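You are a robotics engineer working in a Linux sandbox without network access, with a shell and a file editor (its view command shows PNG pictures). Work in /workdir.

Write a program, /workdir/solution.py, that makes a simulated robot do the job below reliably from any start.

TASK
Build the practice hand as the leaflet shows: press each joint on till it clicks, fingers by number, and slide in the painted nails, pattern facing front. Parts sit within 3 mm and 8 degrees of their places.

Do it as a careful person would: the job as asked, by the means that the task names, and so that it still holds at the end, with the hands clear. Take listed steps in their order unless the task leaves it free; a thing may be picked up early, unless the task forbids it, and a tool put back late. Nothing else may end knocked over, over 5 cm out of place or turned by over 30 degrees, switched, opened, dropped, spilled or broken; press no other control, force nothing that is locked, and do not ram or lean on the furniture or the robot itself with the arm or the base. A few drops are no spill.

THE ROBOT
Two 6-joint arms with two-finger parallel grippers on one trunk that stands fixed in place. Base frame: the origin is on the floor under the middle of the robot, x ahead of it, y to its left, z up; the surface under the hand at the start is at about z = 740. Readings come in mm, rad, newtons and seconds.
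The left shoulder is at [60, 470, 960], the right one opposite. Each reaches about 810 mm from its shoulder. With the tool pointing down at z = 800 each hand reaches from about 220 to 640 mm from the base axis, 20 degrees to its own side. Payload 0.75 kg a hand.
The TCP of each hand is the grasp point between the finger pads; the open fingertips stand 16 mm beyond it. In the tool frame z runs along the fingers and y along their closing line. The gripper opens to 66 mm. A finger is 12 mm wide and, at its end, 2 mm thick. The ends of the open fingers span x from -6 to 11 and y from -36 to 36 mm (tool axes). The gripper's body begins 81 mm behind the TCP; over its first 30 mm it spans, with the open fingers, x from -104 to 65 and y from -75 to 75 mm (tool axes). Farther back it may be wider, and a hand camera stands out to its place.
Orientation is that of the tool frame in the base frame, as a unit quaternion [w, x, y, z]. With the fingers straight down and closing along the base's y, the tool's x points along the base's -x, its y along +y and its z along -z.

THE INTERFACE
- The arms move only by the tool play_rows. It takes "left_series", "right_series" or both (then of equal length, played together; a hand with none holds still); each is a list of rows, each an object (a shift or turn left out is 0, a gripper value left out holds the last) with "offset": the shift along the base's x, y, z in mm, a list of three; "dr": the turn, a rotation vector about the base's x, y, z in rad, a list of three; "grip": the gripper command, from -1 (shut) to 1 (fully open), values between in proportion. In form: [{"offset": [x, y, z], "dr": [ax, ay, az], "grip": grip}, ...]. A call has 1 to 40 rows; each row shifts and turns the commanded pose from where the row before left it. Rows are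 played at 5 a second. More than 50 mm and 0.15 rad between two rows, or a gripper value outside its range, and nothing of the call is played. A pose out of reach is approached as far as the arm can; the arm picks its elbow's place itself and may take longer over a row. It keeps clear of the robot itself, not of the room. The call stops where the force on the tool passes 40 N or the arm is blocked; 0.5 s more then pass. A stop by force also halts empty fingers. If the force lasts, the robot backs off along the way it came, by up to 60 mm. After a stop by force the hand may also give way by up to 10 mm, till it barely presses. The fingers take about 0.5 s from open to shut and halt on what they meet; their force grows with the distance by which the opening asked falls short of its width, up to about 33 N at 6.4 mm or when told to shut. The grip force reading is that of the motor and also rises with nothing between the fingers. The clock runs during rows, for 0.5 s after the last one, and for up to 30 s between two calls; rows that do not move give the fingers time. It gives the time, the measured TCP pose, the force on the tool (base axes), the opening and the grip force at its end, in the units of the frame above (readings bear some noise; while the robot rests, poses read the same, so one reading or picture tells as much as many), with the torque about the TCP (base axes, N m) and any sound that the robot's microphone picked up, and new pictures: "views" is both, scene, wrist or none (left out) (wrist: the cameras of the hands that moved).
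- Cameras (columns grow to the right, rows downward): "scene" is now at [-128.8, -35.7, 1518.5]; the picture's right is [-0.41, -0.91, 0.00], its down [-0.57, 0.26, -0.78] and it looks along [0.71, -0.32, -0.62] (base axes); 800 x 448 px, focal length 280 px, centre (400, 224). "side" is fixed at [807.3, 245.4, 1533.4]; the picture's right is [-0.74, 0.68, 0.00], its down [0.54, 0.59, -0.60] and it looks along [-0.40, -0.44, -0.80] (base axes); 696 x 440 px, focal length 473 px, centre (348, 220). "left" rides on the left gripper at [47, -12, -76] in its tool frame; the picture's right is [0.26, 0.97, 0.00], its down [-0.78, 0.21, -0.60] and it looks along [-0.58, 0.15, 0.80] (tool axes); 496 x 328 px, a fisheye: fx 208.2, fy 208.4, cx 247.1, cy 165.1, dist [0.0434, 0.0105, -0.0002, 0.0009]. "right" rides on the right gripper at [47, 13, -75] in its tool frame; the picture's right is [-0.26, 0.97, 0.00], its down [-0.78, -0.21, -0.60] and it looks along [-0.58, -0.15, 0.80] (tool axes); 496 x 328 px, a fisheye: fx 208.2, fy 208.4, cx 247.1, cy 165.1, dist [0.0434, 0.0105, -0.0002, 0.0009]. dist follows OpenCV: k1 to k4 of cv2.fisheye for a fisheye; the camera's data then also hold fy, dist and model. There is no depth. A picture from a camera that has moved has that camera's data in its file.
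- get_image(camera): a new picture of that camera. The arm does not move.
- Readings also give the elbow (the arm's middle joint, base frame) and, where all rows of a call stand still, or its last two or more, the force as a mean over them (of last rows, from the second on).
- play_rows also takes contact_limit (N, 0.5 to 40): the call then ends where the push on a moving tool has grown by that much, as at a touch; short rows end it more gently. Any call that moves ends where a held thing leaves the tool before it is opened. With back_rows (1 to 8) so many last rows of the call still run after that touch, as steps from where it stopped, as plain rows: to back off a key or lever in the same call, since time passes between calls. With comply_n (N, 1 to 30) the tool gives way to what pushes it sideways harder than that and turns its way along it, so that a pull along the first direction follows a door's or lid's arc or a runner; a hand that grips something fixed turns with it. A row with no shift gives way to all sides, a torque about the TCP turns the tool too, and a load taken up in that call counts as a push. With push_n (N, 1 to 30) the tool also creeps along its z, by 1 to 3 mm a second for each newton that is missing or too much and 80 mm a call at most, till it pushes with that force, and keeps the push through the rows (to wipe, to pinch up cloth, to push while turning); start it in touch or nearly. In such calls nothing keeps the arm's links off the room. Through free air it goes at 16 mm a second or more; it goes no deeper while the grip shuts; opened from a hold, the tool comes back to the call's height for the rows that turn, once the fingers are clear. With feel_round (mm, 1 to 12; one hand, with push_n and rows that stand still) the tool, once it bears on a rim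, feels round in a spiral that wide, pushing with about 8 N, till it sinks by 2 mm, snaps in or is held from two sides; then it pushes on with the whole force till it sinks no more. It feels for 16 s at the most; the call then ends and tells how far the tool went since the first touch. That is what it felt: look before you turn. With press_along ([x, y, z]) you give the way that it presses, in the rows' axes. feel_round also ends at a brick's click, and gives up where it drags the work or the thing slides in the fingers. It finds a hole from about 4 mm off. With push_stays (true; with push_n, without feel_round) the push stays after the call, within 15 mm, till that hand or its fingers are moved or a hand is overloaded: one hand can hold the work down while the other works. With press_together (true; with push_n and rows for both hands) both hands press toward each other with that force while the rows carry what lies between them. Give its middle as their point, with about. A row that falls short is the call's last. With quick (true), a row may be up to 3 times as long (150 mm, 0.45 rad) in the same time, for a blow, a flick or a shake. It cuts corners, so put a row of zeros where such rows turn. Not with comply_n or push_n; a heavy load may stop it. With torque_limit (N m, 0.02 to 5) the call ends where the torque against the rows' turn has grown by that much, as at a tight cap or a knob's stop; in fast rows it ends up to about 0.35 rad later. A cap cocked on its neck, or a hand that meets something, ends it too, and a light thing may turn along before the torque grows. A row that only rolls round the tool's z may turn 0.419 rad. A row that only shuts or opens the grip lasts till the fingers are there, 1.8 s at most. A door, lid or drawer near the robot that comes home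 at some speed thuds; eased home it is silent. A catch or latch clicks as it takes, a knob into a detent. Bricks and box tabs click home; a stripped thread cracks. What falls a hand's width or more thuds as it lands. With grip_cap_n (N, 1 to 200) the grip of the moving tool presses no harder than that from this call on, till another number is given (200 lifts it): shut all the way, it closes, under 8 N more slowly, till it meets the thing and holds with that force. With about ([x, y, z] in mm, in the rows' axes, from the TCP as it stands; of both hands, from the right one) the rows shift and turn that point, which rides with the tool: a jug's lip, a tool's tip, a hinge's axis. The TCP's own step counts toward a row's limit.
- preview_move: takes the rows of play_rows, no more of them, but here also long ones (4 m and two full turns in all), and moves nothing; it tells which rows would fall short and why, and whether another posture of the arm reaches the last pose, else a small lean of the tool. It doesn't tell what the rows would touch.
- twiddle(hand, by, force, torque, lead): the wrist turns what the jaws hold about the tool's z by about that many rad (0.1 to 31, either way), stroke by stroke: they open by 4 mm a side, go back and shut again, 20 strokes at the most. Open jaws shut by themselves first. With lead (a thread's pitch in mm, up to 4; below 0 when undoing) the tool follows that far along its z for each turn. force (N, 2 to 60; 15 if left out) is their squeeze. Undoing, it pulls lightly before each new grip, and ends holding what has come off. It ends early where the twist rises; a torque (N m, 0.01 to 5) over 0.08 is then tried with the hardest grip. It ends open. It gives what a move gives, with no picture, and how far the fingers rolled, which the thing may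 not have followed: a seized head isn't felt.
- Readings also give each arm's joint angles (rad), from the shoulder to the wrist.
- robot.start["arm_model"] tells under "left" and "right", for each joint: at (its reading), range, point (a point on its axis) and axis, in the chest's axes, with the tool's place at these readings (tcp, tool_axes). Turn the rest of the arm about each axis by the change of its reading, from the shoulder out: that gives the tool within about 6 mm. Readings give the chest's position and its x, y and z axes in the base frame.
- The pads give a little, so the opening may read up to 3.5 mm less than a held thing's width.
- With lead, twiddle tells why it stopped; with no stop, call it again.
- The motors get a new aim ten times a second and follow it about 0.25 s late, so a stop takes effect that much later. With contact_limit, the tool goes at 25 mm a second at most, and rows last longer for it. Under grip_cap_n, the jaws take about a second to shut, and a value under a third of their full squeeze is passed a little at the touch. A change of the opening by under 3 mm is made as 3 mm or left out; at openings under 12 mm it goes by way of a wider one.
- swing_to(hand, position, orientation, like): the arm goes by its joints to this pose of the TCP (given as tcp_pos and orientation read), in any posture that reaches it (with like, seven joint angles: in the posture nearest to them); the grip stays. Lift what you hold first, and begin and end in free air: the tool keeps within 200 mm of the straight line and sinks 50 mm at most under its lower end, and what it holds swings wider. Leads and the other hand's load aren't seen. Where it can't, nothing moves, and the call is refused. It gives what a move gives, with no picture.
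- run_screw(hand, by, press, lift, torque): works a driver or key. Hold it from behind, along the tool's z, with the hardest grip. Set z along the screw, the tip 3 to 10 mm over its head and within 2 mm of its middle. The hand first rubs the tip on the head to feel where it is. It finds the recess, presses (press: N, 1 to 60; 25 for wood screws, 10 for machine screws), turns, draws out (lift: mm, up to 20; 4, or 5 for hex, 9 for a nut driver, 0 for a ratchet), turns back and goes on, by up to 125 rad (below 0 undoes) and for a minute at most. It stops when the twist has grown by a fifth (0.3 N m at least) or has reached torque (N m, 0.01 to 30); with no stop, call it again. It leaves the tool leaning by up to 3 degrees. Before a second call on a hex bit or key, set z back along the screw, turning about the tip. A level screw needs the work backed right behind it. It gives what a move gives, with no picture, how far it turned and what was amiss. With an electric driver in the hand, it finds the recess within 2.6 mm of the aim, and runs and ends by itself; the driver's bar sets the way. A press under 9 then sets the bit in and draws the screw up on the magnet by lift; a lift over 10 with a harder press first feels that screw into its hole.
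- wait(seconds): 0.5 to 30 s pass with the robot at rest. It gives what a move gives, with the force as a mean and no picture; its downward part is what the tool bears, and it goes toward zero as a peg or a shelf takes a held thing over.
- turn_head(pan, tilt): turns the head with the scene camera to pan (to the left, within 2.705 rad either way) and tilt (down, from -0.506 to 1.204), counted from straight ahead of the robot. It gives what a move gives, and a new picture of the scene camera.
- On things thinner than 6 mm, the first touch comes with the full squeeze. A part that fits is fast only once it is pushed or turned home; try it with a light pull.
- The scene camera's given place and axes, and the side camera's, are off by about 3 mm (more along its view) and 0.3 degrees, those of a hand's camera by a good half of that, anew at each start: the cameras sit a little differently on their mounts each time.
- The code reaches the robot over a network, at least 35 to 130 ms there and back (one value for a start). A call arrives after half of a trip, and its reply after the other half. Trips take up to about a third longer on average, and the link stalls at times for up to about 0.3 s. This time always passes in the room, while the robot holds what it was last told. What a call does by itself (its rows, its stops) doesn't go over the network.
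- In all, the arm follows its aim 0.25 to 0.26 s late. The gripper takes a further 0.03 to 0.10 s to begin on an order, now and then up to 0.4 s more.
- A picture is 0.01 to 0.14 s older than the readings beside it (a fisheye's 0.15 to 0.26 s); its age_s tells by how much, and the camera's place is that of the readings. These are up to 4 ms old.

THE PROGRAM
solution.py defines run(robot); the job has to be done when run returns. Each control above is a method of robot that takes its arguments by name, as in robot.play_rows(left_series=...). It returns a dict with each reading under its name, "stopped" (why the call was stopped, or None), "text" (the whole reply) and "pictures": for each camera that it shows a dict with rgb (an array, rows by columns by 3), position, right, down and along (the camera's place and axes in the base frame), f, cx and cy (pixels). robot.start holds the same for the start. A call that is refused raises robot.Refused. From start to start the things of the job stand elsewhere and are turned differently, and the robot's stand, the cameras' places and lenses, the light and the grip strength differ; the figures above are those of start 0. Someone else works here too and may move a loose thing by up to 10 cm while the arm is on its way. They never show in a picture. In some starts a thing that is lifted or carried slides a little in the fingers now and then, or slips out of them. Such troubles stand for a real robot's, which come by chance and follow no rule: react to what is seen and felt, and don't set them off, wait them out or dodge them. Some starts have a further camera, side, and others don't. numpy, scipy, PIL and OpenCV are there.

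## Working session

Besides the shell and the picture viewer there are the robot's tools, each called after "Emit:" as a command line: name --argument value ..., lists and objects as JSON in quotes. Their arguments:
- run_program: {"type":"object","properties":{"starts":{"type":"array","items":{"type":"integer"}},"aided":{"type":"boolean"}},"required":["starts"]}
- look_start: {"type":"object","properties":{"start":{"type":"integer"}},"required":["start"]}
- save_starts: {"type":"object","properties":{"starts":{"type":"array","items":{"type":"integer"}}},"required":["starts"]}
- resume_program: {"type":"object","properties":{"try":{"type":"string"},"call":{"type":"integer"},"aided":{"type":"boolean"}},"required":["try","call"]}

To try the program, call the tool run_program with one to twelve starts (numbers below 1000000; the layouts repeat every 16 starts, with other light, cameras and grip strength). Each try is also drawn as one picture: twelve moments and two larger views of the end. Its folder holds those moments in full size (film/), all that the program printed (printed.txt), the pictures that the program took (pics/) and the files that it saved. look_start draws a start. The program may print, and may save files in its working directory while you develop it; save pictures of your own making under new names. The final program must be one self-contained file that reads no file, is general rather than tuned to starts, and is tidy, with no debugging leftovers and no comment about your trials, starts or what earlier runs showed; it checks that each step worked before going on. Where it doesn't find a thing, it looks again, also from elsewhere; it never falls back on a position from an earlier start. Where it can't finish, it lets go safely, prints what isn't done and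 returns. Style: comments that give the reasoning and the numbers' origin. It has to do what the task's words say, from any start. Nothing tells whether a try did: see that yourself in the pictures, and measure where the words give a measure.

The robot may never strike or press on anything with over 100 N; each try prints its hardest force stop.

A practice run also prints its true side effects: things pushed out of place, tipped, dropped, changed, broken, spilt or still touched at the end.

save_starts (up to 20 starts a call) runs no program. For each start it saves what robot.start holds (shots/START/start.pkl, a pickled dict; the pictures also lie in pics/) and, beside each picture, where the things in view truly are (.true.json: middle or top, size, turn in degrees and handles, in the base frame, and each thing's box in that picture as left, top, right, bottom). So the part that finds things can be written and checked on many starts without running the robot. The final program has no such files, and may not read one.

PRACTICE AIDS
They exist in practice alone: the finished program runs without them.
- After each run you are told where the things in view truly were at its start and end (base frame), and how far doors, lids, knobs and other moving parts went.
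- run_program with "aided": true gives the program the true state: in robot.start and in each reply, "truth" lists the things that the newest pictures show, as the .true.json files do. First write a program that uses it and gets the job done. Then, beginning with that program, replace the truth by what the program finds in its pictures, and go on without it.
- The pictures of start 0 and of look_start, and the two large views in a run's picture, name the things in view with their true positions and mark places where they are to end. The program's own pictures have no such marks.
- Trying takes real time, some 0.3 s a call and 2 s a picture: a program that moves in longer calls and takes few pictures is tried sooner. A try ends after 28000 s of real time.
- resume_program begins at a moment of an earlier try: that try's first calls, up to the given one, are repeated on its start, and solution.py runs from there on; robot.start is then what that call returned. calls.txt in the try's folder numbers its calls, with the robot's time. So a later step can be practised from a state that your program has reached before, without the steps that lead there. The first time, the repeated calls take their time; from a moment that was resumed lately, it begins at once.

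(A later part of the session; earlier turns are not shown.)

```bash
cd /workdir; cat src/a_math.py src/b_shapes.py
```

```text
import functools
import itertools

import cv2
import numpy as np
from scipy.linalg import block_diag
from scipy.spatial import KDTree
from scipy.spatial.transform import Rotation

# ---------------------------------------------------------------- poses
# A pose is a 4 x 4 matrix in mm; the helpers also take stacks of them.

X, Y, Z = 0, 1, 2
UP = np.array([0., 0., 1.])
rad = np.radians
norm = np.linalg.norm


def turn(axis, angle):
    angle = np.asarray(angle, float)
    pose = np.zeros(angle.shape + (4, 4))
    i, j = (axis + 1) % 3, (axis + 2) % 3
    pose[..., 3, 3] = pose[..., axis, axis] = 1
    pose[..., i, i] = pose[..., j, j] = np.cos(angle)
    pose[..., j, i] = np.sin(angle)
    pose[..., i, j] = -np.sin(angle)
    return pose


def shift(x=0., y=0., z=0.):
    place = np.stack(np.broadcast_arrays(x, y, z), -1)
    pose = np.tile(np.eye(4), place.shape[:-1] + (1, 1))
    pose[..., :3, 3] = place
    return pose


def inv(pose):
    back = pose.copy()
    back[..., :3, :3] = np.swapaxes(pose[..., :3, :3], -1, -2)
    back[..., :3, 3:] = -back[..., :3, :3] @ pose[..., :3, 3:]
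    return back


def apply(pose, points):
    return np.asarray(points) @ pose[:3, :3].T + pose[:3, 3]


def apply_each(poses, point):
    return poses[:, :3, :3] @ point + poses[:, :3, 3]


def unit(vectors):
    return vectors / (norm(vectors, axis=-1, keepdims=True) + 1e-12)


def twist(six):
    """The pose made of a shift and a rotation vector."""
    pose = shift(*six[:3])
    pose[:3, :3] = Rotation.from_rotvec(six[3:]).as_matrix()
    return pose


def untwist(pose):
    return np.concatenate([pose[..., :3, 3], Rotation.from_matrix(pose[..., :3, :3]).as_rotvec()], -1)


def step_between(a, b):
    """Shift and turn from pose a to pose b, in the axes that both are given in."""
    return np.r_[b[:3, 3] - a[:3, 3], untwist(b @ inv(a))[3:]]


def stepped(pose, six):
    moved = twist(np.r_[0, 0, 0, six[3:]]) @ pose
    moved[:3, 3] = pose[:3, 3] + six[:3]
    return moved


def leaning(azimuth, tilt, roll=0.):
    """Tool turned from straight down by tilt toward azimuth; at roll 0 its camera is on the low side."""
    return turn(Z, rad(azimuth)) @ turn(Y, np.pi - rad(tilt)) @ turn(Z, rad(roll))


def grid(*axes):
    """All combinations of the given values, one flat array for each axis."""
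    return [a.ravel() for a in np.meshgrid(*axes, indexing='ij')]


# ---------------------------------------------------------------- kinematics
# Link lengths and limits are those of robot.start["arm_model"]; the left arm
# is the right one with joints 1, 4 and 6 counted the other way round.

SIDE = {'right': 1, 'left': -1}
UPPER_ARM, FOREARM, HAND, ELBOW_KINK = 305.9, 300.0, 199.6, 0.1957
# Limits for planning: joint 3 stops 0.3 rad short of a straight elbow and joint 5
# 0.3 rad short of a straight wrist, where rows could flip the posture.
LOWEST = np.array([-1.5, -1.5, ELBOW_KINK + 0.3, -2.4, 0.3, -2.85])
HIGHEST = np.array([2.2, 1.19, 2.8, 2.4, 2.1, 2.85])


def shoulder(hand):
    return np.array([60., -470. * SIDE[hand], 960.])


def links(hand, q):
    """Poses of shoulder, elbow, wrist and tool for joint angles q."""
    q = np.moveaxis(np.asarray(q, float), -1, 0)
    side = SIDE[hand]
    base = shift(*shoulder(hand)) @ turn(Z, side * q[0])
    elbow = base @ turn(Y, q[1] + ELBOW_KINK) @ shift(z=UPPER_ARM)
    wrist = elbow @ turn(Y, q[2] - ELBOW_KINK) @ shift(z=FOREARM) @ turn(Z, side * q[3])
    return base, elbow, wrist, wrist @ turn(Y, q[4]) @ turn(Z, side * q[5]) @ shift(z=HAND)


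def forward(hand, q):
    return links(hand, q)[3]


def inverse(hand, pose, longest=UPPER_ARM + FOREARM):
    """Joint angles with the elbow up and the wrist bent; the wrist stops short at longest from the shoulder."""
    side = SIDE[hand]
    wrist = pose[..., :3, 3] - HAND * pose[..., :3, 2] - shoulder(hand)
    span = np.minimum(norm(wrist, axis=-1), longest)
    azimuth = np.arctan2(wrist[..., Y], wrist[..., X])
    pitch = np.arccos(unit(wrist)[..., Z])

    def corner(near, far):
        return np.arccos(np.clip((near ** 2 + span ** 2 - far ** 2) / (2 * near * span), -1, 1))

    upper, lower = pitch - corner(UPPER_ARM, FOREARM), pitch + corner(FOREARM, UPPER_ARM)
    rest = turn(Y, -lower) @ turn(Z, -azimuth) @ pose
    return np.stack([side * azimuth, upper - ELBOW_KINK, lower - upper + ELBOW_KINK,
                     side * np.arctan2(rest[..., 1, 2], rest[..., 0, 2]),
                     np.arccos(np.clip(rest[..., 2, 2], -1, 1)),
                     side * np.arctan2(rest[..., 2, 1], -rest[..., 2, 0])], -1)


def spare(q):
    """How far (rad) the nearest joint is from its planning limit."""
    return np.minimum(q - LOWEST, HIGHEST - q).min(-1)


def jacobian(hand, q, point=(0, 0, 0)):
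    """Shift and turn, in base axes, of a point of the tool for each joint."""
    base, elbow, wrist, tool = links(hand, q)
    side = SIDE[hand]
    axes = np.array([side * UP, base[:3, Y], base[:3, Y], side * wrist[:3, Z], wrist[:3, Y], side * tool[:3, Z]])
    pivots = np.array([m[:3, 3] for m in (base, base, elbow, wrist, wrist, wrist)])
    return np.c_[np.cross(axes, apply(tool, point) - pivots), axes].T


# ---------------------------------------------------------------- shapes

# Typical colours of the surfaces. They only decide which colour difference marks an edge.
PAINT = {'skin': (200, 150, 118), 'white': (205, 203, 200), 'board': (72, 84, 92), 'table': (145, 145, 150),
         'black': (55, 53, 55), 'steel': (105, 108, 112), 'green': (110, 150, 110), 'hole': (30, 25, 22),
         'robot': (32, 32, 33), 'room': (170, 168, 168), 'grey': (165, 167, 170), 'orange': (190, 80, 45),
         'blue': (75, 135, 185), 'pink': (190, 85, 135), 'purple': (90, 45, 135)}
INK = {name: i for i, name in enumerate(PAINT)}


class Solid:
    """A convex solid lofted through rings of equally many points."""

    def __init__(self, rings, paint, ends=(True, True), drawn=True):
        rings = np.array(rings, float)
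        self.rings, self.paint, self.drawn = rings, INK[paint], drawn
        self.points = rings.reshape(-1, 3)
        self.middle = (self.points.min(0) + self.points.max(0)) / 2
        self.radius = norm(self.points - self.middle, axis=1).max()
        ahead = np.roll(rings, -1, 1)
        caps = [np.cross(rings[i] - rings[i].mean(0), ahead[i] - rings[i].mean(0)).sum(0) for i in (0, -1)]
        normals = unit(np.vstack([np.cross(ahead[1:] - rings[:-1], rings[1:] - ahead[:-1]).reshape(-1, 3),
                                  -caps[0], caps[1]]))
        self.normals = normals * np.sign(normals[-1] @ (rings[-1].mean(0) - rings[0].mean(0)))
        self.offsets = (self.points @ self.normals.T).max(0)
        # An edge is two points and the two faces that meet there. An end that
        # merges into another solid has no rim.
        corner = np.arange(len(self.points)).reshape(rings.shape[:2])
        face = corner[:-1]
        cap = np.full((1, rings.shape[1]), face.size)
        around = np.stack([corner, np.roll(corner, -1, 1), np.vstack([cap, face]), np.vstack([face, cap + 1])], -1)
        along = np.stack([corner[:-1], corner[1:], np.roll(face, 1, 1), face], -1)
        around = around[(0 if ends[0] else 1):(None if ends[1] else -1)]
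        self.edges = np.vstack([around.reshape(-1, 4), along.reshape(-1, 4)])

    def outline(self, eye):
        """The edges between a face that looks at the eye and one that looks away."""
        facing = self.normals @ eye > self.offsets
        return self.edges[(facing[self.edges[:, 2]] != facing[self.edges[:, 3]]) & self.drawn, :2]

    def hit(self, eye, rays):
        """How far each ray goes till it enters the solid."""
        depth = np.full(len(rays), np.inf)
        to_middle = self.middle - eye
        ahead = rays @ to_middle
        near = np.nonzero((to_middle @ to_middle - ahead ** 2 < self.radius ** 2) & (ahead > -self.radius))[0]
        if len(near):
            slope = rays[near] @ self.normals.T
            entering = slope <= -1e-9
            cut = (self.offsets - self.normals @ eye) / np.where(entering, slope, np.maximum(slope, 1e-9))
            first, last = np.where(entering, cut, -np.inf).max(1), np.where(entering, np.inf, cut).min(1)
            depth[near] = np.where((first < last) & (first > 0), first, np.inf)
        return depth

    def distance(self, points):
        """A lower bound of each point's distance; below 0 inside."""
        return (points @ self.normals.T - self.offsets).max(-1)

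    def cloud(self, pitch):
        """Points on the surface, about pitch apart."""
        rings = np.concatenate([self.rings[:1].mean(1, keepdims=True) + 0 * self.rings[:1], self.rings,
                                self.rings[-1:].mean(1, keepdims=True) + 0 * self.rings[:1]])
        for _ in range(2):
            rings = np.concatenate([np.linspace(a, b, int(norm(b - a, axis=1).max() / pitch) + 2)
                                    for a, b in zip(rings, rings[1:])])
            rings = np.swapaxes(np.concatenate([rings, rings[:, :1]], 1), 0, 1)
        points = rings.reshape(-1, 3)
        return points[np.unique(np.round(points / pitch), axis=0, return_index=True)[1]]


class Mark:
    """A patch of another colour on a surface; its corners go anticlockwise, seen from outside."""

    def __init__(self, points, normal, inner, outer, closed=True):
        self.points = np.array(points, float)
        self.normal = np.broadcast_to(np.array(normal, float), self.points.shape)
        self.inner, self.outer = INK[inner], INK[outer]
        corner = np.arange(len(self.points))
        self.edges = np.c_[corner, np.roll(corner, -1)][:None if closed else -1]

    def outline(self, eye):
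        return self.edges[((unit(eye - self.points) * self.normal).sum(1) > 0.25)[self.edges[:, 0]]]


class Frame:
    """Something with a pose in its parent's axes and, mostly, shapes."""

    def __init__(self, pose, parent=None, shapes=()):
        self.pose, self.parent, self.shapes = pose, parent, list(shapes)
        self.solids = [shape for shape in self.shapes if isinstance(shape, Solid)]
        self.clouds = {}
        self.home = None    # the pose that it keeps near to, while it is held or fast on its parent

    def cloud(self, pitch):
        """Points on its solids, leaving out those as large as the board."""
        if pitch not in self.clouds:
            self.clouds[pitch] = np.vstack([solid.cloud(pitch) for solid in self.solids if solid.radius < 250])
        return self.clouds[pitch]

    def world(self):
        return self.pose if self.parent is None else self.parent.world() @ self.pose

    def chain(self):
        return [self] + (self.parent.chain() if self.parent else [])

    def attach(self, parent):
        """Rides with another parent from now on, without moving."""
        pose = self.world()
        self.pose, self.parent = (pose if parent is None else inv(parent.world()) @ pose), parent


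def oval(width, depth, z, power=2., x=0., count=24):
    angle = (np.arange(count) + 0.5) * 2 * np.pi / count
    ring = np.c_[np.cos(angle), np.sin(angle)]
    # The corners stand out a little, so that the polygon is as wide as the oval on average.
    ring = np.sign(ring) * np.abs(ring) ** (2 / power) * [width / 2, depth / 2] / np.cos(np.pi / count) ** 0.66
    return np.c_[ring + [x, 0], np.full(count, z)]


def dovetail(front, back, depth, z, x=0., y=0., inset=0.):
    """The keyed cross-section of all pegs and holes: wide side to the front."""
    a, b, d = front / 2 - 1.3 * inset, back / 2 - 0.75 * inset, depth / 2 - inset
    return np.array([[-a, -d, z], [a, -d, z], [b, d, z], [-b, d, z]]) + [x, y, 0]


def oblong(x0, x1, y0, y1, z):
    return [[x0, y0, z], [x1, y0, z], [x1, y1, z], [x0, y1, z]]


def block(x0, x1, y0, y1, z0, z1, paint, drawn=True):
    return Solid([oblong(x0, x1, y0, y1, z0), oblong(x0, x1, y0, y1, z1)], paint, drawn=drawn)


# The kit. Each part's origin is the middle of its foot, with z up and y to the back.
# The sizes are those of the product, measured in close pictures of its parts.
COLOUR = {1: 'grey', 2: 'orange', 3: 'blue', 4: 'pink', 5: 'purple'}    # of label and nail, from the leaflet
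FINGER_LENGTH = {1: 27.8, 2: 43.7, 3: 52.5, 4: 47.7, 5: 34.6}           # without the peg
PALM_SEAT = {1: (-73.2, 0., 52.1), **{n: ((n - 3.5) * 25.5, 0., 85.1) for n in (2, 3, 4, 5)}}
POCKET = shift(0, -4.1, 14)                                             # a nail's seat in its tip
PEG_HEIGHT, BOARD_THICKNESS = 9., 8.
HOLDERS = [(110. + 40 * k, y, 0.) for y in (-68., -5.) for k in range(5)]
RACK_SLOTS = [(110. + 40 * k, 62., 2.) for k in range(5)]


def peg(x, z):
    return Solid([dovetail(9, 5.1, 6.4, z + up, x, 0, inset) for up, inset in ((0, 0), (7.2, 0), (PEG_HEIGHT, 0.9))], 'white')


def board_shapes():
    holders = [Solid([dovetail(7.8, 3.9, 5.1, z, x, y) for z in (2.5, 6.1)], 'white', ends=(False, True))
               for x, y, _ in HOLDERS]
    holders.append(block(-178.4, -162.4, 40, 50, 0, 10, 'white', drawn=False))    # the palm's
    return [block(-900, 900, -500, 600, -30, -BOARD_THICKNESS, 'table', drawn=False),
            block(-299.1, 299.1, -104.8, 104.3, -BOARD_THICKNESS, 0, 'board'),
            block(93.2, 287, 53.1, 73, 0, 11.6, 'white')] + holders


def stand_shapes():
    return [Solid([oval(d, d, z, count=48) for d, z in ((114.5, 0), (114.5, 15.1), (109.6, 17))], 'black'),
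            Solid([dovetail(23.2, 12, 10.5, z, inset=inset) for z, inset in ((17, 0), (58, 0), (60, 1.5))], 'steel')]


def cuff_shapes():
    rings = [oval(57.1 - inset, 41.3 - inset, z, 2.24, count=36) for z, inset in ((0, 1.8), (1.8, 0), (20, 0), (21.7, 1.8))]
    return [Solid(rings, 'green'), Mark(dovetail(25.2, 16.3, 12.5, 21.7), UP, 'hole', 'green')]


def label(x, y, z, radius, n, bend=1e4):
    """The numbered dot on a front that curves back with the radius bend."""
    angle = np.arange(20) * np.pi / 10
    round_by = radius * np.cos(angle) / bend
    points = np.c_[x + bend * np.sin(round_by), y + bend * (1 - np.cos(round_by)), z + radius * np.sin(angle)]
    return Mark(points, np.c_[np.sin(round_by), -np.cos(round_by), 0 * angle], COLOUR[n] if n > 1 else 'white', 'skin')


def palm_shapes():
    rings = [oval(*ring, count=32) for ring in (
        (54, 36.9, 0, 2), (56.2, 37.3, 11.4, 2), (91, 31.6, 41.3, 3.6), (100.6, 27, 62.4, 4.4),
        (102.6, 25.2, 81.7, 4.4), (99.7, 21.4, 85.1, 4.4))]
    ball = [oval(32.1, 29.4, 21.8, x=-33.9), oval(21.6, 20.5, 38.4, x=-67), oval(20.7, 19.8, 52.1, x=-73.2)]
    return ([Solid(rings[1:], 'skin', ends=(False, True)), Solid(rings[:2], 'skin', ends=(True, False)),
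             Solid(ball, 'skin', ends=(False, True)), label(-62.2, -13.6, 38.2, 5.9, 1)]
            + [peg(x, z) for x, _, z in PALM_SEAT.values()]
            + [label(PALM_SEAT[n][0], -13.8, 74.6, 5.9, n) for n in (2, 3, 4, 5)])


def socket():
    return Mark(dovetail(11.3, 7, 7.6, 0)[::-1], -UP, 'hole', 'skin')


def finger_shapes(n):
    length = FINGER_LENGTH[n]
    return [Solid([oval(18.5, 17.8, 0, 2.15), oval(17.7, 16.6, length, 2.15)], 'skin'), peg(0, length), socket(),
            label(0, -9.3, 0.55 * length, 6, n, bend=9.4)]


def tip_shapes():
    def behind_bed(width, depth, y, z):
        """The part of an oval that lies behind the nail bed, which is flat at y = -2."""
        start = -np.arcsin(((2 + y) / (depth / 2)) ** (2.7 / 2))
        angle = np.linspace(start, np.pi - start, 15)
        ring = np.c_[np.cos(angle), np.sin(angle)]
        return np.c_[np.sign(ring) * np.abs(ring) ** (2 / 2.7) * [width / 2, depth / 2] + [0, y], np.full(15, z)]

    return [Solid([oval(*ring, 2.7) for ring in ((17.2, 16.9, 0), (17.8, 17.5, 11), (18.4, 17.5, 23.4))], 'skin'),
            Solid([behind_bed(*ring) for ring in ((18.4, 17.5, 0, 23.4), (17, 16.4, 0, 29), (13.7, 12.4, 0.3, 33),
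                                                  (8.6, 6.9, 0.6, 35.3))], 'skin', ends=(False, True)), socket(),
            Mark(np.roll(oblong(-7.1, 7.1, -6.2, -3.5, 23.4), 1, 0), (0, -0.6, 0.8), 'hole', 'skin', False)]


def nail_shapes(n):
    """A shell that is hollow behind, in three strips; its foot is rounded and its free end tapers."""
    def section(x):
        foot, top = {5.9: (3.9, 21.5), 4.75: (0.7, 38)}.get(abs(x), (0, 38))
        return [[x, 1.6 * (x / 6) ** 2 + y, z] for y, z in ((-0.95, foot), (-0.65, foot), (-0.65, top), (-0.95, top))]

    return [Solid([section(x) for x in strip], COLOUR[n], (strip[0] < -2, strip[2] > 2))
            for strip in ((-5.9, -4.75, -2), (-2, 0, 2), (2, 4.75, 5.9))]


def jaw_shapes(side):
    """A jaw is a pointed wedge; its pad lies at y = 0. The sizes are from its silhouettes."""
    rings = [oblong(x0, x1, side * inner, side * outer, z) for z, x0, x1, inner, outer in (
        (-81, -28, 29, 5.7, 29), (-52, -28, 29, 4.6, 27), (-15, -15, 17, 3.1, 14), (5, -5.5, 11, 1.2, 5.8),
        (16, 0.5, 7.5, 0.3, 2))]
    return [Solid(rings[:3], 'robot', drawn=False), Solid(rings[2:], 'robot', drawn=False)]
```

```bash
cd /workdir; cat src/c_vision.py
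```

```text
# ---------------------------------------------------------------- fitting shapes to pictures

# log(R / G) and log(B / G) of the coloured things, against white; measured in the hands' pictures.
HUES = {'skin': (0.21, -0.17), 'green': (-0.2, -0.12), 'orange': (0.55, -0.25), 'blue': (-0.3, 0.19),
        'pink': (0.4, 0.2), 'purple': (0.22, 0.52), 'board': (-0.1, 0.08), 'table': (-0.035, 0.055)}


def hue_of(colours):
    logs = np.log(colours + 2)
    return logs[..., [0, 2]] - logs[..., [1]]


def shows(hues, paint):
    """Whether each hue is that of a paint; shade deepens it, and gloss and blur pale it."""
    share = (hues @ [1, 1j]) / (np.asarray(paint) @ [1, 1j])
    return (np.abs(np.angle(share)) < 0.42) & (np.abs(share) > 0.55) & (np.abs(share) < 1.9)


def edge_probes():
    """For each pair of paints, the mix of R, G and B that rises from the second to the first.

    Hue is used where it differs, as shadows leave it alone. Where neither hue nor
    brightness differs much, the edge's sign is open and it counts for little.
    """
    colours = np.array(list(PAINT.values()), float)
    bright = colours.mean(1)
    hue = colours / bright[:, None]
    by_hue = hue[:, None] - hue[None]
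    by_light = np.log(bright[:, None] / bright[None])
    coloured = norm(by_hue, axis=2) > 0.25
    vague = ~coloured & (np.abs(by_light) <= 0.3)
    return np.where(coloured[..., None], unit(by_hue), np.where(vague, 1, np.sign(by_light))[..., None] / 3), vague


PROBE, VAGUE = edge_probes()
TELLING_HUE = np.array([HUES[name] if name in HUES and norm(HUES[name]) > 0.2 else (9, 9) for name in PAINT])
GAMMA = 1.4    # undoes enough of the tone curve that bright things measure no wider than they are


def camera_pose(picture):
    u, _, v = np.linalg.svd(np.c_[picture['right'], picture['down'], picture['along']])
    pose = shift(*picture['position'])
    pose[:3, :3] = u @ v
    return pose


class View:
    """A picture, the frame of its camera and the bodies that are expected in it."""

    def __init__(self, picture, frame, bodies, tints=()):
        self.image = picture['rgb'].astype(np.float32)
        self.tint = np.median(tints, axis=0) if len(tints) else np.zeros(2)
        self.frame, self.bodies = frame, list(bodies)
        self.focal = np.array([picture['f'], picture.get('fy', picture['f'])])
        self.centre = np.array([picture['cx'], picture['cy']])
        self.fisheye = picture.get('dist')

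    def bend(self, angle):
        return np.polyval(np.r_[self.fisheye[::-1], 1], angle ** 2)

    def project(self, points):
        """Pixels of points that are given in the camera's axes."""
        if self.fisheye is None:
            return self.centre + self.focal * points[:, :2] / np.maximum(points[:, 2:], 1)
        aside = np.hypot(points[:, X], points[:, Y]) + 1e-9
        angle = np.arctan2(aside, points[:, Z])
        return self.centre + self.focal * points[:, :2] * (angle * self.bend(angle) / aside)[:, None]

    def pixels(self, points):
        return self.project(apply(inv(self.frame.world()), points))

    def rays(self, pixels):
        flat = (pixels - self.centre) / self.focal
        if self.fisheye is None:
            return unit(np.c_[flat, np.ones(len(flat))])
        angle = radius = norm(flat, axis=1) + 1e-9
        for _ in range(6):
            angle = radius / self.bend(angle)
        return np.c_[flat * (np.sin(angle) / radius)[:, None], np.cos(angle)]

    def inside(self, pixels, margin=4):
        within = ((pixels > margin) & (pixels < np.array(self.image.shape[1::-1]) - 1 - margin)).all(1)
        # The fisheye's picture is black outside a circle of 235 px.
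        return within if self.fisheye is None else within & (norm(pixels - self.centre, axis=1) < 235 - margin)

    def cast(self, rays, bodies=None):
        """Depth, paint and body number of what each ray meets first."""
        camera = self.frame.world()
        depth, paint, owner = np.full(len(rays), 1e4), np.full(len(rays), INK['room']), np.full(len(rays), -1)
        for number, body in enumerate(self.bodies if bodies is None else bodies):
            local = inv(body.world()) @ camera
            turned = rays @ local[:3, :3].T
            for solid in body.solids:
                reach = solid.hit(local[:3, 3], turned)
                nearer = reach < depth
                depth[nearer], paint[nearer], owner[nearer] = reach[nearer], solid.paint, number
        return depth, paint, owner

    def outline(self, bodies, gap=3.):
        """Points some px apart on the visible edges of bodies, with normals and the paints on both sides."""
        found = []
        for number, body in enumerate(bodies):
            seen = inv(self.frame.world()) @ body.world()
            eye = inv(seen)[:3, 3]
            for shape in body.shapes:
                edges = shape.outline(eye)
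                if not len(edges):
                    continue
                start, end = shape.points[edges[:, 0]], shape.points[edges[:, 1]]
                length = self.focal[0] * np.arccos(np.clip((unit(start - eye) * unit(end - eye)).sum(1), -1, 1))
                length = np.minimum(length, np.sqrt(60 * length))    # long straight edges need few points
                run = np.r_[0, np.cumsum(length)]
                pitch = np.clip(run[-1] / 16, 1, gap)
                at = np.arange(pitch / 2, run[-1], pitch)
                edge = np.searchsorted(run, at) - 1
                local = start[edge] + (end - start)[edge] * ((at - run[edge]) / length[edge])[:, None]
                paints = (shape.inner, shape.outer) if isinstance(shape, Mark) else (-1, -1)
                found.append((local, apply(seen, local), unit((end - start)[edge]) @ seen[:3, :3].T,
                              np.tile([number, self.bodies.index(body), *paints], (len(at), 1))))
        if not found:
            return None
        local, point, tangent, tag = map(np.concatenate, zip(*found))
        keep = self.inside(self.project(point)) & (point[:, Z] > 10) & (norm(point, axis=1) > 30)
        local, point, tangent, tag = local[keep], point[keep], tangent[keep], tag[keep]
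        pixel, distance = self.project(point), norm(point, axis=1)
        normal = unit(self.project(point + 0.01 * tangent) - pixel)[:, ::-1] * [1, -1]
        rays = np.vstack([unit(point), self.rays(pixel + 1.2 * normal), self.rays(pixel - 1.2 * normal)])
        depth, paint, owner = (a.reshape(3, -1) for a in self.cast(rays))
        mark = tag[:, 2] >= 0
        inner, outer = np.where(mark, tag[:, 2], paint[1]), np.where(mark, tag[:, 3], paint[2])
        keep = depth[0] > distance - np.where(mark, 1.5, 0.3)
        # Leave out what grazes something in front, and edges between equal paints.
        in_front = (owner[1:] != tag[:, 1]) & (depth[1:] < distance - 6)
        keep &= ~(in_front & (paint[1:] != INK['table']) & (paint[1:] != INK['board'])).any(0)
        keep &= (inner != outer) | (np.abs(depth[1] - depth[2]) > 12) & (inner == INK['skin'])
        if not keep.any():
            return None
        own = owner[1:] == tag[:, 1]
        outward = np.where(own[0] == own[1], np.sign(depth[1] - depth[2]), own[1] * 2 - 1) * ~mark
        found = {'local': local, 'pixel': pixel, 'normal': normal, 'body': tag[:, 0], 'outward': outward,
                 'doubt': np.hypot(1, 0.4 * self.focal[0] / distance),    # the shapes are true to about 0.2 mm
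                 'probe': PROBE[inner, outer], 'vague': VAGUE[inner, outer],
                 'hue': TELLING_HUE[np.where(outward > 0, outer, inner)]}
        return {name: values[keep] for name, values in found.items()}

    def find_edges(self, outline, reach):
        """Offset along each normal (px) of the best edge within reach, and how much it counts."""
        offsets = np.arange(-reach - 1.5, reach + 1.6, 0.5)
        normal = outline['normal'][:, None]
        across = outline['pixel'][:, None] + normal * offsets[:, None]
        colour = sum(cv2.remap(self.image, (across + k * normal[..., ::-1] * [1, -1]).astype(np.float32), None,
                               cv2.INTER_CUBIC, borderMode=cv2.BORDER_REPLICATE) for k in (-1, 0, 1)) / 3
        colour = np.maximum(colour, 1) / np.exp(np.insert(self.tint, 1, 0))
        level = colour.mean((1, 2), keepdims=True)
        light = colour ** GAMMA / (colour ** GAMMA).mean((1, 2), keepdims=True) * level / (level + 25)
        rise = (light[:, 4:] + light[:, 3:-1] - light[:, 1:-3] - light[:, :-4]) / (2 * GAMMA)
        slope = (rise * outline['probe'][:, None]).sum(2)
        slope = np.where(outline['vague'][:, None], np.abs(slope), slope)
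        # What lies behind a part may have any colour; failing a clear edge, any step counts where its paint ends.
        painted = np.pad(shows(hue_of(colour), outline['hue'][:, None]) * 1, ((0, 0), (2, 2)), 'edge')
        ends = (painted[:, :-8] - painted[:, 8:]) * outline['outward'][:, None] > 0
        failing = ends.any(1) & (slope.max(1) < 0.06)
        slope[failing] = (0.4 * norm(rise, axis=2) * cv2.dilate(np.uint8(ends), np.ones((1, 5))))[failing]
        middle, offsets = slope[:, 1:-1], offsets[3:-3]
        peak = (middle >= slope[:, :-2]) & (middle > slope[:, 2:])
        score = peak * np.minimum(middle, 0.15 + 0.2 * middle) * np.exp(-0.5 * (offsets / reach) ** 2)
        best = score.argmax(1)
        before, top, after = (slope[np.arange(len(best)), best + k] for k in range(3))
        weight = np.clip((top - 0.025) / 0.06, 0, 1) * (score.max(1) > 0) * np.where(outline['vague'], 0.3, 1)
        offset = offsets[best] + 0.25 * (before - after) / np.minimum(before - 2 * top + after, -1e-9)
        return np.where(weight > 0, offset, 0), weight

    def best_shift(self, outline, reach):
        """The shift of the whole outline (px) that lays it on the most edges."""
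        stride = 2 if reach > 12 else 1
        image = cv2.GaussianBlur(self.image, (0, 0), 0.6 + 0.6 * stride)
        level = cv2.blur(image.mean(2), (7, 7))[..., None] + 25
        slopes = np.dstack([cv2.Sobel(image, cv2.CV_32F, *d) / level for d in ((1, 0), (0, 1))]) * (1 + stride) / 6
        slopes = np.pad(slopes, ((reach, reach), (reach, reach), (0, 0)))
        steps = np.arange(-reach, reach + 1, stride)
        votes = np.zeros((len(steps), len(steps)))
        sure = ~outline['vague']
        for (u, v), normal, probe in zip(np.round(outline['pixel'][sure]).astype(int), outline['normal'][sure],
                                         outline['probe'][sure]):
            window = slopes[v:v + 2 * reach + 1:stride, u:u + 2 * reach + 1:stride]
            votes += np.clip(window @ np.outer(normal, probe).ravel(), -0.05, 0.12)
        votes -= 0.1 * max(votes.max(), 1e-6) * (steps ** 2 + steps[:, None] ** 2) / reach ** 2
        row, column = np.unravel_index(votes.argmax(), votes.shape)
        return steps[[column, row]]

    def equations(self, outline, bodies, goal, frames):
        """How each outline point moves with each frame's pose and each body's swelling; how far its goal is (px)."""
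        camera = self.frame.world()
        placed = np.array([body.world() for body in bodies])[outline['body']]
        world = np.einsum('nij,nj->ni', placed[:, :3, :3], outline['local']) + placed[:, :3, 3]
        point = apply(inv(camera), world)
        pixel, normal = self.project(point), outline['normal']
        slope = np.stack([((self.project(point + 0.01 * e) - pixel) * normal).sum(1) / 0.01 for e in np.eye(3)], 1)
        slope = slope @ camera[:3, :3].T
        columns = []
        for frame in frames:
            sign = np.array([(frame in body.chain()) - (frame in self.frame.chain()) for body in bodies])
            pose = frame.world()
            columns.append(np.c_[slope @ pose[:3, :3], np.cross(world - pose[:3, 3], slope) @ pose[:3, :3]]
                           * sign[outline['body'], None])
        columns.append(np.eye(len(bodies))[outline['body']] * outline['outward'][:, None])
        return np.hstack(columns), ((goal - pixel) * normal).sum(1)


def spread(mm, degrees, axes=np.eye(4)):
    """Inverse covariance of a pose that is known to so many mm and degrees (one number or one for each axis).

    With axes, the pose itself, the numbers count in its parent's axes instead of its own.
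    """
    turned = np.kron(np.eye(2), axes[:3, :3])
    return turned.T @ np.diag(1 / np.r_[np.broadcast_to(mm, 3), rad(np.broadcast_to(degrees, 3))] ** 2) @ turned


def sliding(mm, degrees):
    """What is known of a thing that may have slid and turned so far on a level top."""
    return spread((mm, mm, 0.02), (0.02, 0.02, degrees))


class Fit:
    """Moves frames till the outlines of bodies lie on the edges in the views.

    free gives each frame that may move the inverse covariance of its present pose, or of its home. Blur
    makes a body look some 0.3 px wider or narrower; that is fitted too, or it would pass for distance.
    """

    def __init__(self, views, bodies, free, reaches=(5, 3, 2), search=0):
        self.frames, self.bodies = list(free), list(bodies)
        before = [frame.pose if frame.home is None else frame.home for frame in self.frames]
        prior = block_diag(*free.values(), np.eye(len(bodies)) / 0.3 ** 2)
        self.swelling = np.zeros(len(bodies))
        for stage, reach in enumerate(reaches):
            matches = []
            for view in views:
                outline = view.outline(self.bodies)
                if outline:
                    if search and not stage:
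                        outline['pixel'] += view.best_shift(outline, search)
                    offset, weight = view.find_edges(outline, reach)
                    matches.append((view, outline, outline['pixel'] + outline['normal'] * offset[:, None], weight))
            for k in range(5):
                self.normal = prior.copy()
                pull = -prior @ np.concatenate([untwist(inv(b) @ f.pose) for b, f in zip(before, self.frames)]
                                               + [self.swelling])
                scale = max(0.45, 0.3 * reach * 0.7 ** k)    # px; wider misses count less and less
                self.hits, self.tried = np.zeros((2, len(self.bodies)))
                self.marks = 0      # points of marks that were found, less those that weren't
                self.misses = []    # px, of the edges that were found
                for view, outline, goal, weight in matches:
                    slopes, miss = view.equations(outline, self.bodies, goal, self.frames)
                    miss -= self.swelling[outline['body']] * outline['outward']
                    doubt = scale * outline['doubt']
                    trust = weight / (2 * doubt) ** 2 / (1 + (miss / doubt) ** 2 * bool(k or stage))
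                    self.normal += (slopes.T * trust) @ slopes
                    pull += slopes.T @ (trust * miss)
                    sure = ~outline['vague']
                    self.misses += list(miss[sure & (weight > 0)])
                    np.add.at(self.tried, outline['body'], sure)
                    hit = sure & (weight > 0) & (np.abs(miss) < 0.8 * outline['doubt'])
                    np.add.at(self.hits, outline['body'], hit)
                    self.marks += (2 * hit - 1)[sure & (outline['outward'] == 0)].sum()
                change = np.linalg.solve(self.normal, pull)
                self.swelling += change[6 * len(free):]
                for frame, six in zip(self.frames, change[:6 * len(free)].reshape(-1, 6)):
                    frame.pose = frame.pose @ twist(six)

    def share(self, body=None):
        """The part of a body's outline (or of all) that lies on edges."""
        pick = slice(None) if body is None else self.bodies.index(body)
        return np.sum(self.hits[pick]) / max(np.sum(self.tried[pick]), 1)

    def merit(self):
        """For comparing guesses: the outline that is found less that which isn't; marks tell the most."""
        return 2 * self.hits.sum() - self.tried.sum() + 2 * self.marks

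    def information(self, frame):
        i = 6 * self.frames.index(frame)
        return np.linalg.inv(np.linalg.inv(self.normal)[i:i + 6, i:i + 6])
```

```bash
cd /workdir; cat src/d_arm.py src/e_clearance.py
```

```text
# ---------------------------------------------------------------- one arm

OPEN, FULL_SQUEEZE = 66., 200
# Dead band of each joint (rad): how far its aim has to turn back before it follows. These
# lie at the low end of the measured bands, since too much would overshoot. Joint 2 carries
# the arm, so its band is given for a reach of 500 mm and grows with the reach.
BAND = np.array([9, 21, 13, 3.5, 3, 10]) / 1000
# Stiffness of the joints (N mm a rad), from pressing on the table.
STIFFNESS = np.array([240, 240, 240, 150, 150, 150]) * 1000.
STILL = [np.zeros(6)] * 3    # after three such rows the arm is within 0.2 mm of its rest
# What the calibration may find: joint offsets, sag of joints 2, 3 and 5, the
# shoulder's shift and turn, and the camera's shift and turn on its mount.
TOLERANCES = np.r_[0.03, 0.03, 0.03, 0.08, 0.04, 0.04, 0.015, 0.015, 0.015, 6, 6, 6, 0.008, 0.008, 0.002,
                   1.5, 1.5, 1.5, 0.004, 0.004, 0.004]


class Trouble(Exception):
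    """A step that didn't work out; it may be tried anew."""


class Stopped(Trouble):
    """The robot ended a move early."""


class Arm:
    """Moves an arm in true coordinates, which its camera teaches it."""

    def __init__(self, robot, hand):
        self.robot, self.hand = robot, hand
        self.slack = np.zeros(6)          # where each aim stands in its dead band, from -0.5 to 0.5
        self.aim = None                   # the joints' aims, while the tool bears on something
        self.bands = BAND.copy()
        self.errors = np.zeros(len(TOLERANCES))
        self.sightings = []
        self.correction = np.eye(4)       # what the last picture showed beyond the calibration
        self.tool = Frame(np.eye(4))
        self.camera = Frame(np.eye(4), self.tool)
        self.jaws = [Frame(np.eye(4), self.tool, jaw_shapes(side)) for side in (1, -1)]
        self.tints = []
        self.clicked = False
        self.squeeze = FULL_SQUEEZE
        self.take(robot.start)
        self.mount = inv(self.read) @ camera_pose(robot.start['pictures'][hand])
        self.camera.pose = self.mount

    def take(self, reply):
        """Takes over the readings of a reply."""
        w, x, y, z = reply[self.hand + '_orientation']
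        self.read = shift(*reply[self.hand + '_tcp_pos'])
        self.read[:3, :3] = Rotation.from_quat([x, y, z, w]).as_matrix()
        self.q = np.delete(reply[self.hand + '_joint angles'], 2)
        self.width = reply[self.hand + '_gripper_width']
        self.force = np.array(reply[self.hand + '_wrist_force'])
        self.reply = reply
        self.tool.pose = self.correction @ self.modelled(self.q, self.read, self.errors)
        for jaw, side in zip(self.jaws, (1, -1)):
            jaw.pose = shift(y=side * self.width / 2)

    # Calibration

    def joint_errors(self, q, errors):
        """True minus read joint angles; the sag follows each link's lever."""
        upper, lower = np.sin(q[..., 1] + ELBOW_KINK), np.sin(q[..., 1] + q[..., 2])
        wrist = np.sin(q[..., 1] + q[..., 2] + q[..., 4] * np.cos(q[..., 3]))
        none = 0 * upper
        return errors[:6] + np.stack([none, errors[6] * (upper + 0.6 * lower - 1.3), errors[7] * (lower - 0.9), none,
                                      errors[8] * (wrist - 0.5), none], -1)

    def base_error(self, errors):
        at = shift(*shoulder(self.hand))
        return at @ twist(errors[9:15]) @ inv(at)

    def modelled(self, q, read, errors):
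        true = forward(self.hand, q + self.joint_errors(q, errors))
        return self.base_error(errors) @ true @ inv(forward(self.hand, q)) @ read

    def pose_at(self, q):
        """The true pose of the tool at these joint readings."""
        return self.base_error(self.errors) @ forward(self.hand, q + self.joint_errors(q, self.errors))

    def joints_for(self, pose, *longest):
        """The joint readings at which the tool truly has this pose."""
        true = inverse(self.hand, inv(self.base_error(self.errors)) @ pose, *longest)
        return true - self.joint_errors(true, self.errors)

    def learn(self, information):
        """Adds the pose in which a picture showed the camera to the calibration."""
        seen = self.camera.world()
        # The calibration leaves about 0.5 mm and 0.2 degrees, however sharp a picture is.
        floor = np.linalg.inv(spread(0.5, 0.2))
        weight = np.linalg.cholesky(np.linalg.inv(np.linalg.inv(information) + floor)).T
        self.sightings = [s for s in self.sightings if norm(s[0] - self.q) > 0.15][-60:]
        self.sightings.append((self.q, self.read, inv(seen @ inv(self.camera.pose)), self.camera.pose, weight))
        q, read, back, mount, weights = map(np.array, zip(*self.sightings))

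        def misses(errors):
            off = back @ self.modelled(q, read, errors) @ self.mount @ twist(errors[15:]) @ inv(mount)
            return np.einsum('nij,nj->ni', weights, untwist(off))

        for _ in range(3 if len(q) < 10 else 1):
            miss = misses(self.errors)
            slopes = np.stack([(misses(self.errors + 0.01 * e) - miss) / 0.01 for e in np.diag(TOLERANCES)], -1)
            trust = 1 / (1 + (miss ** 2).sum(1) / 30 * (len(q) > 4))
            normal = np.einsum('nia,n,nib->ab', slopes, trust, slopes) + np.eye(len(TOLERANCES))
            pull = np.einsum('nia,n,ni->a', slopes, trust, miss) + self.errors / TOLERANCES
            self.errors = self.errors - TOLERANCES * np.linalg.solve(normal, pull)
        self.uncertainty = np.linalg.inv(normal)
        self.camera.pose = self.mount @ twist(self.errors[15:])
        self.tool.pose = seen @ inv(self.camera.pose)
        self.believe()

    def believe(self):
        """Keeps the tool's pose as pictures have just shown it for the moves near here."""
        self.correction = self.tool.pose @ inv(self.modelled(self.q, self.read, self.errors))

    # Motion

    def at(self, point):
        return apply(self.tool.pose, point)

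    def band(self, q):
        reach = norm((forward(self.hand, q)[:3, 3] - shoulder(self.hand))[:2])
        return self.bands * [1, reach / 500, 1, 1, 1, 1]

    def play(self, steps, opening=None, **options):
        """Plays rows of shift and turn."""
        if self.aim is not None:
            self.aim = inverse(self.hand, functools.reduce(stepped, steps, forward(self.hand, self.aim)))
        rows = [{'offset': np.round(s[:3], 3).tolist(), 'dr': np.round(s[3:], 5).tolist()} for s in steps]
        if opening is not None:    # the jaws get 0.4 s before the arm moves
            rows = [{'grip': float(np.clip(2 * opening / OPEN - 1, -1, 1))}, {'offset': [0, 0, 0]}] + rows
        for first in range(0, len(rows), 40):
            reply = self.robot.play_rows(**{self.hand + '_series': rows[first:first + 40]}, **options)
            self.take(reply)
            self.clicked |= any(line.startswith('heard') and ('snap' in line or 'click' in line)
                                for line in reply['text'].split('\n'))
            if reply['stopped'] or 'out of reach' in reply['text']:
                self.slack, self.aim = np.zeros(6), None
                raise Stopped('the %s hand was stopped: %s' % (self.hand, reply['stopped'] or 'out of reach'))

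    def follow(self, path, pace=1., **options):
        """Goes along straight lines in joint space through the given joint angles."""
        if not len(path):
            return
        aims, now, self.aim = [self.q + self.slack * self.band(self.q)], self.q, None
        for q in path:
            band = self.band(q)
            slack = np.clip(self.slack + 6 * (q - now) / band, -0.5, 0.5)
            aims += [aims[-1] + (slack - self.slack) * band + 0.02 * (q - now), q + slack * band]
            now, self.slack = q, slack
        fine = np.concatenate([np.linspace(a, b, 30)[:-1] for a, b in zip(aims, aims[1:])] + [aims[-1:]])
        poses = forward(self.hand, fine)
        # A row may be 50 mm and 0.15 rad long; the joints, too, are kept to small steps.
        cost = np.max([norm(np.diff(poses[:, :3, 3], axis=0), axis=1) / 44,
                       norm(untwist(poses[1:] @ inv(poses[:-1]))[:, 3:], axis=1) / 0.13,
                       np.abs(np.diff(fine, axis=0)).max(1) / 0.16], 0) / pace
        run = np.r_[0, np.cumsum(cost + 1e-9)]
        # The first and last rows are half as long, to start and stop softly.
        count = int(run[-1]) + 2
        at = np.r_[0, (np.arange(count - 1) + 0.5) / (count - 1), 1] * run[-1]
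        poses = forward(self.hand, np.stack([np.interp(at, run, column) for column in fine.T], 1))
        # The farther the arm reaches, the lower it hangs: 0.038 mm a mm, measured.
        poses[:, Z, 3] += 0.038 * norm((poses[:, :3, 3] - shoulder(self.hand))[:, :2], axis=1)
        if np.abs(now - self.q).max() > 0.4:
            self.correction = np.eye(4)    # it only holds near the posture of its picture
        self.play([step_between(a, b) for a, b in zip(poses, poses[1:])] + STILL, **options)

    def line_to(self, pose):
        """Joint angles along a straight line from the tool to a true pose."""
        step = step_between(self.tool.pose, pose)
        count = int(max(norm(step[:3]) / 15, norm(step[3:]) / 0.1)) + 1
        path = self.joints_for(np.array([stepped(self.tool.pose, step * k / count) for k in range(count + 1)]))
        return path[1:] - path[0] + self.q

    def glide(self, pose, pace=0.4, **options):
        self.follow(self.line_to(pose), pace, **options)

    def command_for(self, by, point):
        """The shift to ask for so that a point of the tool shifts by so much, and each joint's share of it.

        The aim isn't turned for this: turns come out some 5 mrad off, shifts don't.
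        """
        slopes, band = jacobian(self.hand, self.q, point), self.band(self.q)
        joints_per_mm = np.linalg.inv(slopes)[:, :3]
        step = np.array(by, float)
        for _ in range(400):
            asked = joints_per_mm @ step
            lost = np.clip(asked, (-0.5 - self.slack) * band, (0.5 - self.slack) * band)
            miss = by - slopes[:3] @ (asked - lost)
            step += 0.3 * unit(miss) * max(0, norm(miss) - 0.45)    # less isn't worth turning a joint back for
        return step, asked - lost, lost / band

    def nudge(self, by, point=(0, 0, 0)):
        """Shifts a point of the tool, allowing for the joints' dead bands; returns what adapt learns from."""
        step, turned, taken_up = self.command_for(by, point)
        before, count = self.q, int(norm(step) / 6) + 1
        self.slack = self.slack + taken_up
        self.play([np.r_[step / count, 0, 0, 0]] * count + STILL)
        return turned, self.q - before, taken_up

    def adapt(self, meant, turned, taken_up):
        """Learns from how far the three large joints turned in a nudge through free air."""
        way = np.sign(meant) * [1, 1, 1, 0, 0, 0]
        # One that hasn't stirred is still short of its band's end; one that turned back shows the band's width.
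        stuck = (np.abs(turned) < 0.0005) & (np.abs(meant) > 0.0007)
        self.slack = self.slack - 0.15 * way * stuck
        wider = (0.4 * (meant - turned) * way + 0.12 * self.bands * np.abs(way) * stuck) * (np.abs(taken_up) > 0.8)
        self.bands = np.clip(self.bands + wider, 0.7 * BAND, 1.6 * BAND)

    def lower(self, point, place, within, shares=(0.3, 0.35, 0.45, 0.55, 1)):
        """Brings a point of the tool down to a true place in free air, mending its sideways miss on the way.

        Joint 2 has the widest dead band, and going down in steps never turns it back.
        """
        for attempt in range(2):
            if attempt:
                self.nudge(place - self.at(point) + 11 * UP, point)
            for share in shares:
                miss = place - self.at(point)
                if share == 1 and miss[Z] > -0.5 and norm(miss[:2]) < within:
                    break
                self.adapt(*self.nudge([miss[X], miss[Y], min(share * miss[Z], -0.8)], point))
            if norm((place - self.at(point))[:2]) < 1.5 * within:
                break

    def brace(self):
        """From here on the tool may be held up by something, so its aim is kept track of."""
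        self.aim, self.anchor = self.q + self.slack * self.band(self.q), self.read

    def bear(self, point, force):
        """Presses a point of the tool with a force on what it touches.

        The joints are springs of about 2 mm a newton in all, so the aim lies far beyond the tool. Each
        gets the lag that its share of the force takes; a plain shift would press askew by 35 degrees.
        """
        if self.aim is None:
            self.brace()
        slopes = jacobian(self.hand, self.q, point)
        self.slack = np.clip(600 * np.linalg.solve(slopes, np.r_[unit(force), 0, 0, 0]), -0.5, 0.5)
        # The tool stays where the work has pushed it, but not turned: a part is a hinge between the pads.
        rest = self.q + np.linalg.solve(slopes, np.r_[0, 0, 0, step_between(self.read, self.anchor)[3:]])
        aim = rest + self.slack * self.band(self.q) + force @ slopes[:3] / STIFFNESS
        poses = forward(self.hand, np.linspace(self.aim, aim, int(np.abs(aim - self.aim).max() / 0.012) + 2))
        self.play([step_between(a, b) for a, b in zip(poses, poses[1:])] + STILL)

    def ease(self, point):
        self.bear(point, np.zeros(3))
        self.aim = None

    def touch_down(self, point):
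        """Lowers a point of the tool till it lags 2 mm behind its aim, then lets it rest there with 1 N."""
        self.brace()
        owed = 0
        for _ in range(12):
            was = self.at(point)[Z]
            self.nudge(-1.5 * UP, point)
            owed = max(0, owed + 1.5 - (was - self.at(point)[Z]))
            if owed > 2:
                break
        self.bear(point, -UP)

    def grip(self, opening, squeeze=None):
        """The squeeze (N) lasts till another is given."""
        if squeeze in (None, self.squeeze):
            return self.play(STILL[:2], opening)
        self.squeeze = squeeze
        self.play(STILL * 2, opening, grip_cap_n=squeeze)

    def picture(self):
        """A picture at rest: the fisheye's are up to 0.26 s old, so the arm first stands still for a row."""
        self.play(STILL[:1], views='wrist')
        return self.reply['pictures'][self.hand]


# ---------------------------------------------------------------- keeping clear

# The hand behind its jaws, in tool axes: rail, camera mount, housing and wrist. The rail is as
# the robot's description gives it; the corners of the next two were felt by touching the table.
HAND_BODY = [block(*box, 'robot') for box in ((-40, 40, -75, 75, -111, -81), (30, 65, -32, 32, -115, -85),
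                                              (-104, -40, -25, 25, -145, -96), (-36, 36, -36, 36, -235, -111))]
FOREARM_BODY = block(-35, 35, -35, 35, -FOREARM, 0, 'robot')
FOREARM_POINTS = FOREARM_BODY.cloud(30)
# Grades of room: beside and under the jaws, beside and under the rest (mm), and the cost of having no more.
GRADES = ((6, 2, 20, 12, 0.), (3.5, 2, 13, 8, 0.3), (2, 1.5, 8, 5, 1.), (0.8, 0.5, 5, 3, 3.), (0, 0, 3, 2, 6.))


@functools.lru_cache(None)
def hand_points(opening, coarse=False):
    """Points on the jaws and on the rest of the hand."""
    jaws = [solid.cloud(pitch * (5 if coarse else 1)) + [0, side * opening / 2, 0]
            for side in (1, -1) for solid, pitch in zip(jaw_shapes(side), (6, 2.5))]
    jaws += [solid.points + [0, side * opening / 2, 0] for side in (1, -1) for solid in jaw_shapes(side)]
    body = [solid.cloud(40 if coarse else 10) for solid in HAND_BODY] + [solid.points for solid in HAND_BODY]
    return np.vstack(jaws), np.vstack(body)


@functools.lru_cache(None)
def arm_points():
    """Points on hand and forearm, close enough together to leave no holes in a relief."""
    return np.vstack([solid.cloud(5) for solid in HAND_BODY]), FOREARM_BODY.cloud(5)


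def arm_cloud(arm):
    hand, forearm = arm_points()
    return np.vstack([apply(arm.tool.pose, hand), apply(links(arm.hand, arm.q)[2], forearm)]
                     + [apply(jaw.world(), jaw.cloud(3)) for jaw in arm.jaws])


class Relief:
    """The height of all that a hand has to keep off, on a grid.

    What is clear of it at one height is clear all the way up, so hands come and go from above.
    """
    CELL, CORNER, SIZE = 1.5, np.array([-50., -700.]), (700, 930)

    def __init__(self, floor, clouds=()):
        self.tops = {0: floor.astype(np.float32)}
        for points in clouds:
            np.maximum.at(self.tops[0].ravel(), self.cells(points), points[:, Z].astype(np.float32))

    @classmethod
    def places(cls):
        rows, columns = grid(*map(np.arange, cls.SIZE))
        return (np.c_[rows, columns] + 0.5) * cls.CELL + cls.CORNER

    def cells(self, points):
        row, column = (np.clip((points[..., k] - self.CORNER[k]) / self.CELL, 0, self.SIZE[k] - 1).astype(np.int32)
                       for k in (X, Y))
        return row * self.SIZE[1] + column

    def top(self, beside):
        """The highest thing within so many mm of each cell."""
        if beside not in self.tops:
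            steps = np.arange(-int(beside / self.CELL + 0.5), int(beside / self.CELL + 0.5) + 1) * self.CELL
            self.tops[beside] = cv2.dilate(self.tops[0], np.uint8(np.hypot(steps, steps[:, None]) <= beside + 0.75))
        return self.tops[beside].ravel()

    def gaps(self, poses, points, besides):
        """For each margin and pose, the least height of points that ride with the pose."""
        found = [np.zeros((len(besides), 0))]
        for first in range(0, len(poses), 500):
            some = poses[first:first + 500].astype(np.float32)
            placed = points.astype(np.float32) @ np.swapaxes(some[:, :3, :3], 1, 2) + some[:, None, :3, 3]
            cells = self.cells(placed)
            found.append([(placed[..., Z] - self.top(beside)[cells]).min(1) for beside in besides])
        return np.hstack(found)

    def cost(self, poses, opening, coarse=False):
        """The cost of each pose of the tool by its grade of room."""
        beside_jaws, under_jaws, beside_body, under_body, costs = np.array(GRADES).T
        if coarse:    # few points need wide margins
            beside_jaws, beside_body = [12] * len(GRADES), [20] * len(GRADES)
        jaws, body = hand_points(opening, coarse)
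        clear = ((self.gaps(poses, jaws, beside_jaws) >= under_jaws[:, None])
                 & (self.gaps(poses, body, beside_body) >= under_body[:, None]))
        return np.where(clear, costs[:, None], np.inf).min(0)


class NoWay(Trouble):
    """Nothing has moved, as no way was found."""


def way_to(arm, pose, relief, load, at_least=0.):
    """Joint angles for going up, and for going across and down to over a pose, as low as is safe but at_least so high.

    load holds the points of what the hand carries; an empty hand opens once it is up.
    """
    points = np.vstack(hand_points(round(arm.width) if len(load) else OPEN, True) + (load,))
    margin = 13    # long moves arrive up to 8 mm off

    def room(q):
        q = np.asarray(q)
        forearm = relief.gaps(links(arm.hand, q)[2], FOREARM_POINTS, [margin])[0]
        return np.minimum(relief.gaps(arm.pose_at(q), points, [margin])[0], forearm)

    def limited(q):
        return np.clip(q, LOWEST - 0.12, HIGHEST + 0.12)

    def bent(q, detour):
        """The aim lies over the arm, and over a raised arm that is out of reach sooner."""
        return limited(q + detour + np.eye(6)[2] * max(0, 0.85 - q[2] - detour[2]) * detour.any())

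    def rise(start, least):
        """Up till the hand is clear, and as straight as the joints allow; the elbow stays well bent if it is."""
        longest = np.clip(norm(apply(start, (0, 0, -HAND)) - shoulder(arm.hand)), 584, 594)
        q = arm.joints_for(shift(z=least + np.arange(0, 200, 10.)) @ start, longest)
        q = limited(q[:max(1, int(np.cumprod(spare(q) > -0.3).sum()))])
        clear = np.nonzero(room(q) >= margin)[0]
        return q[:clear[0] + 1] if len(clear) else q

    up, down = rise(arm.tool.pose, 0), rise(pose, at_least)
    up = up - up[0] + arm.q
    # Turning joint 2 back lifts the whole arm; bending joint 3 as well draws it in.
    detours = [np.array([0, -back, bend, 0, 0, 0]) for back, bend in (
        (0, 0), (0.1, 0), (0.22, 0), (0.35, 0.25), (0.5, 0.2), (0.7, 0.6), (1, 0.8))]
    best, best_room = None, 3.
    for a, b in sorted(itertools.product(detours, detours), key=lambda pair: norm(pair[0]) + norm(pair[1])):
        corners = [up[-1], bent(up[-1], a), bent(down[-1], b), down[-1]]
        steps = np.vstack([np.linspace(p, q, int(np.abs(q - p).max() / 0.04) + 2) for p, q in zip(corners, corners[1:])])
        least = room(steps).min()
        if least > best_room:
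            best, best_room = corners, least
        if least >= min(margin, room([up[-1], down[-1]]).min()) - 2:
            break
    if best is None:
        raise NoWay('there is no clear way for the %s hand' % arm.hand)
    return list(up[1:]), [q for q, before in zip(best[1:], best) if norm(q - before) > 0]
```

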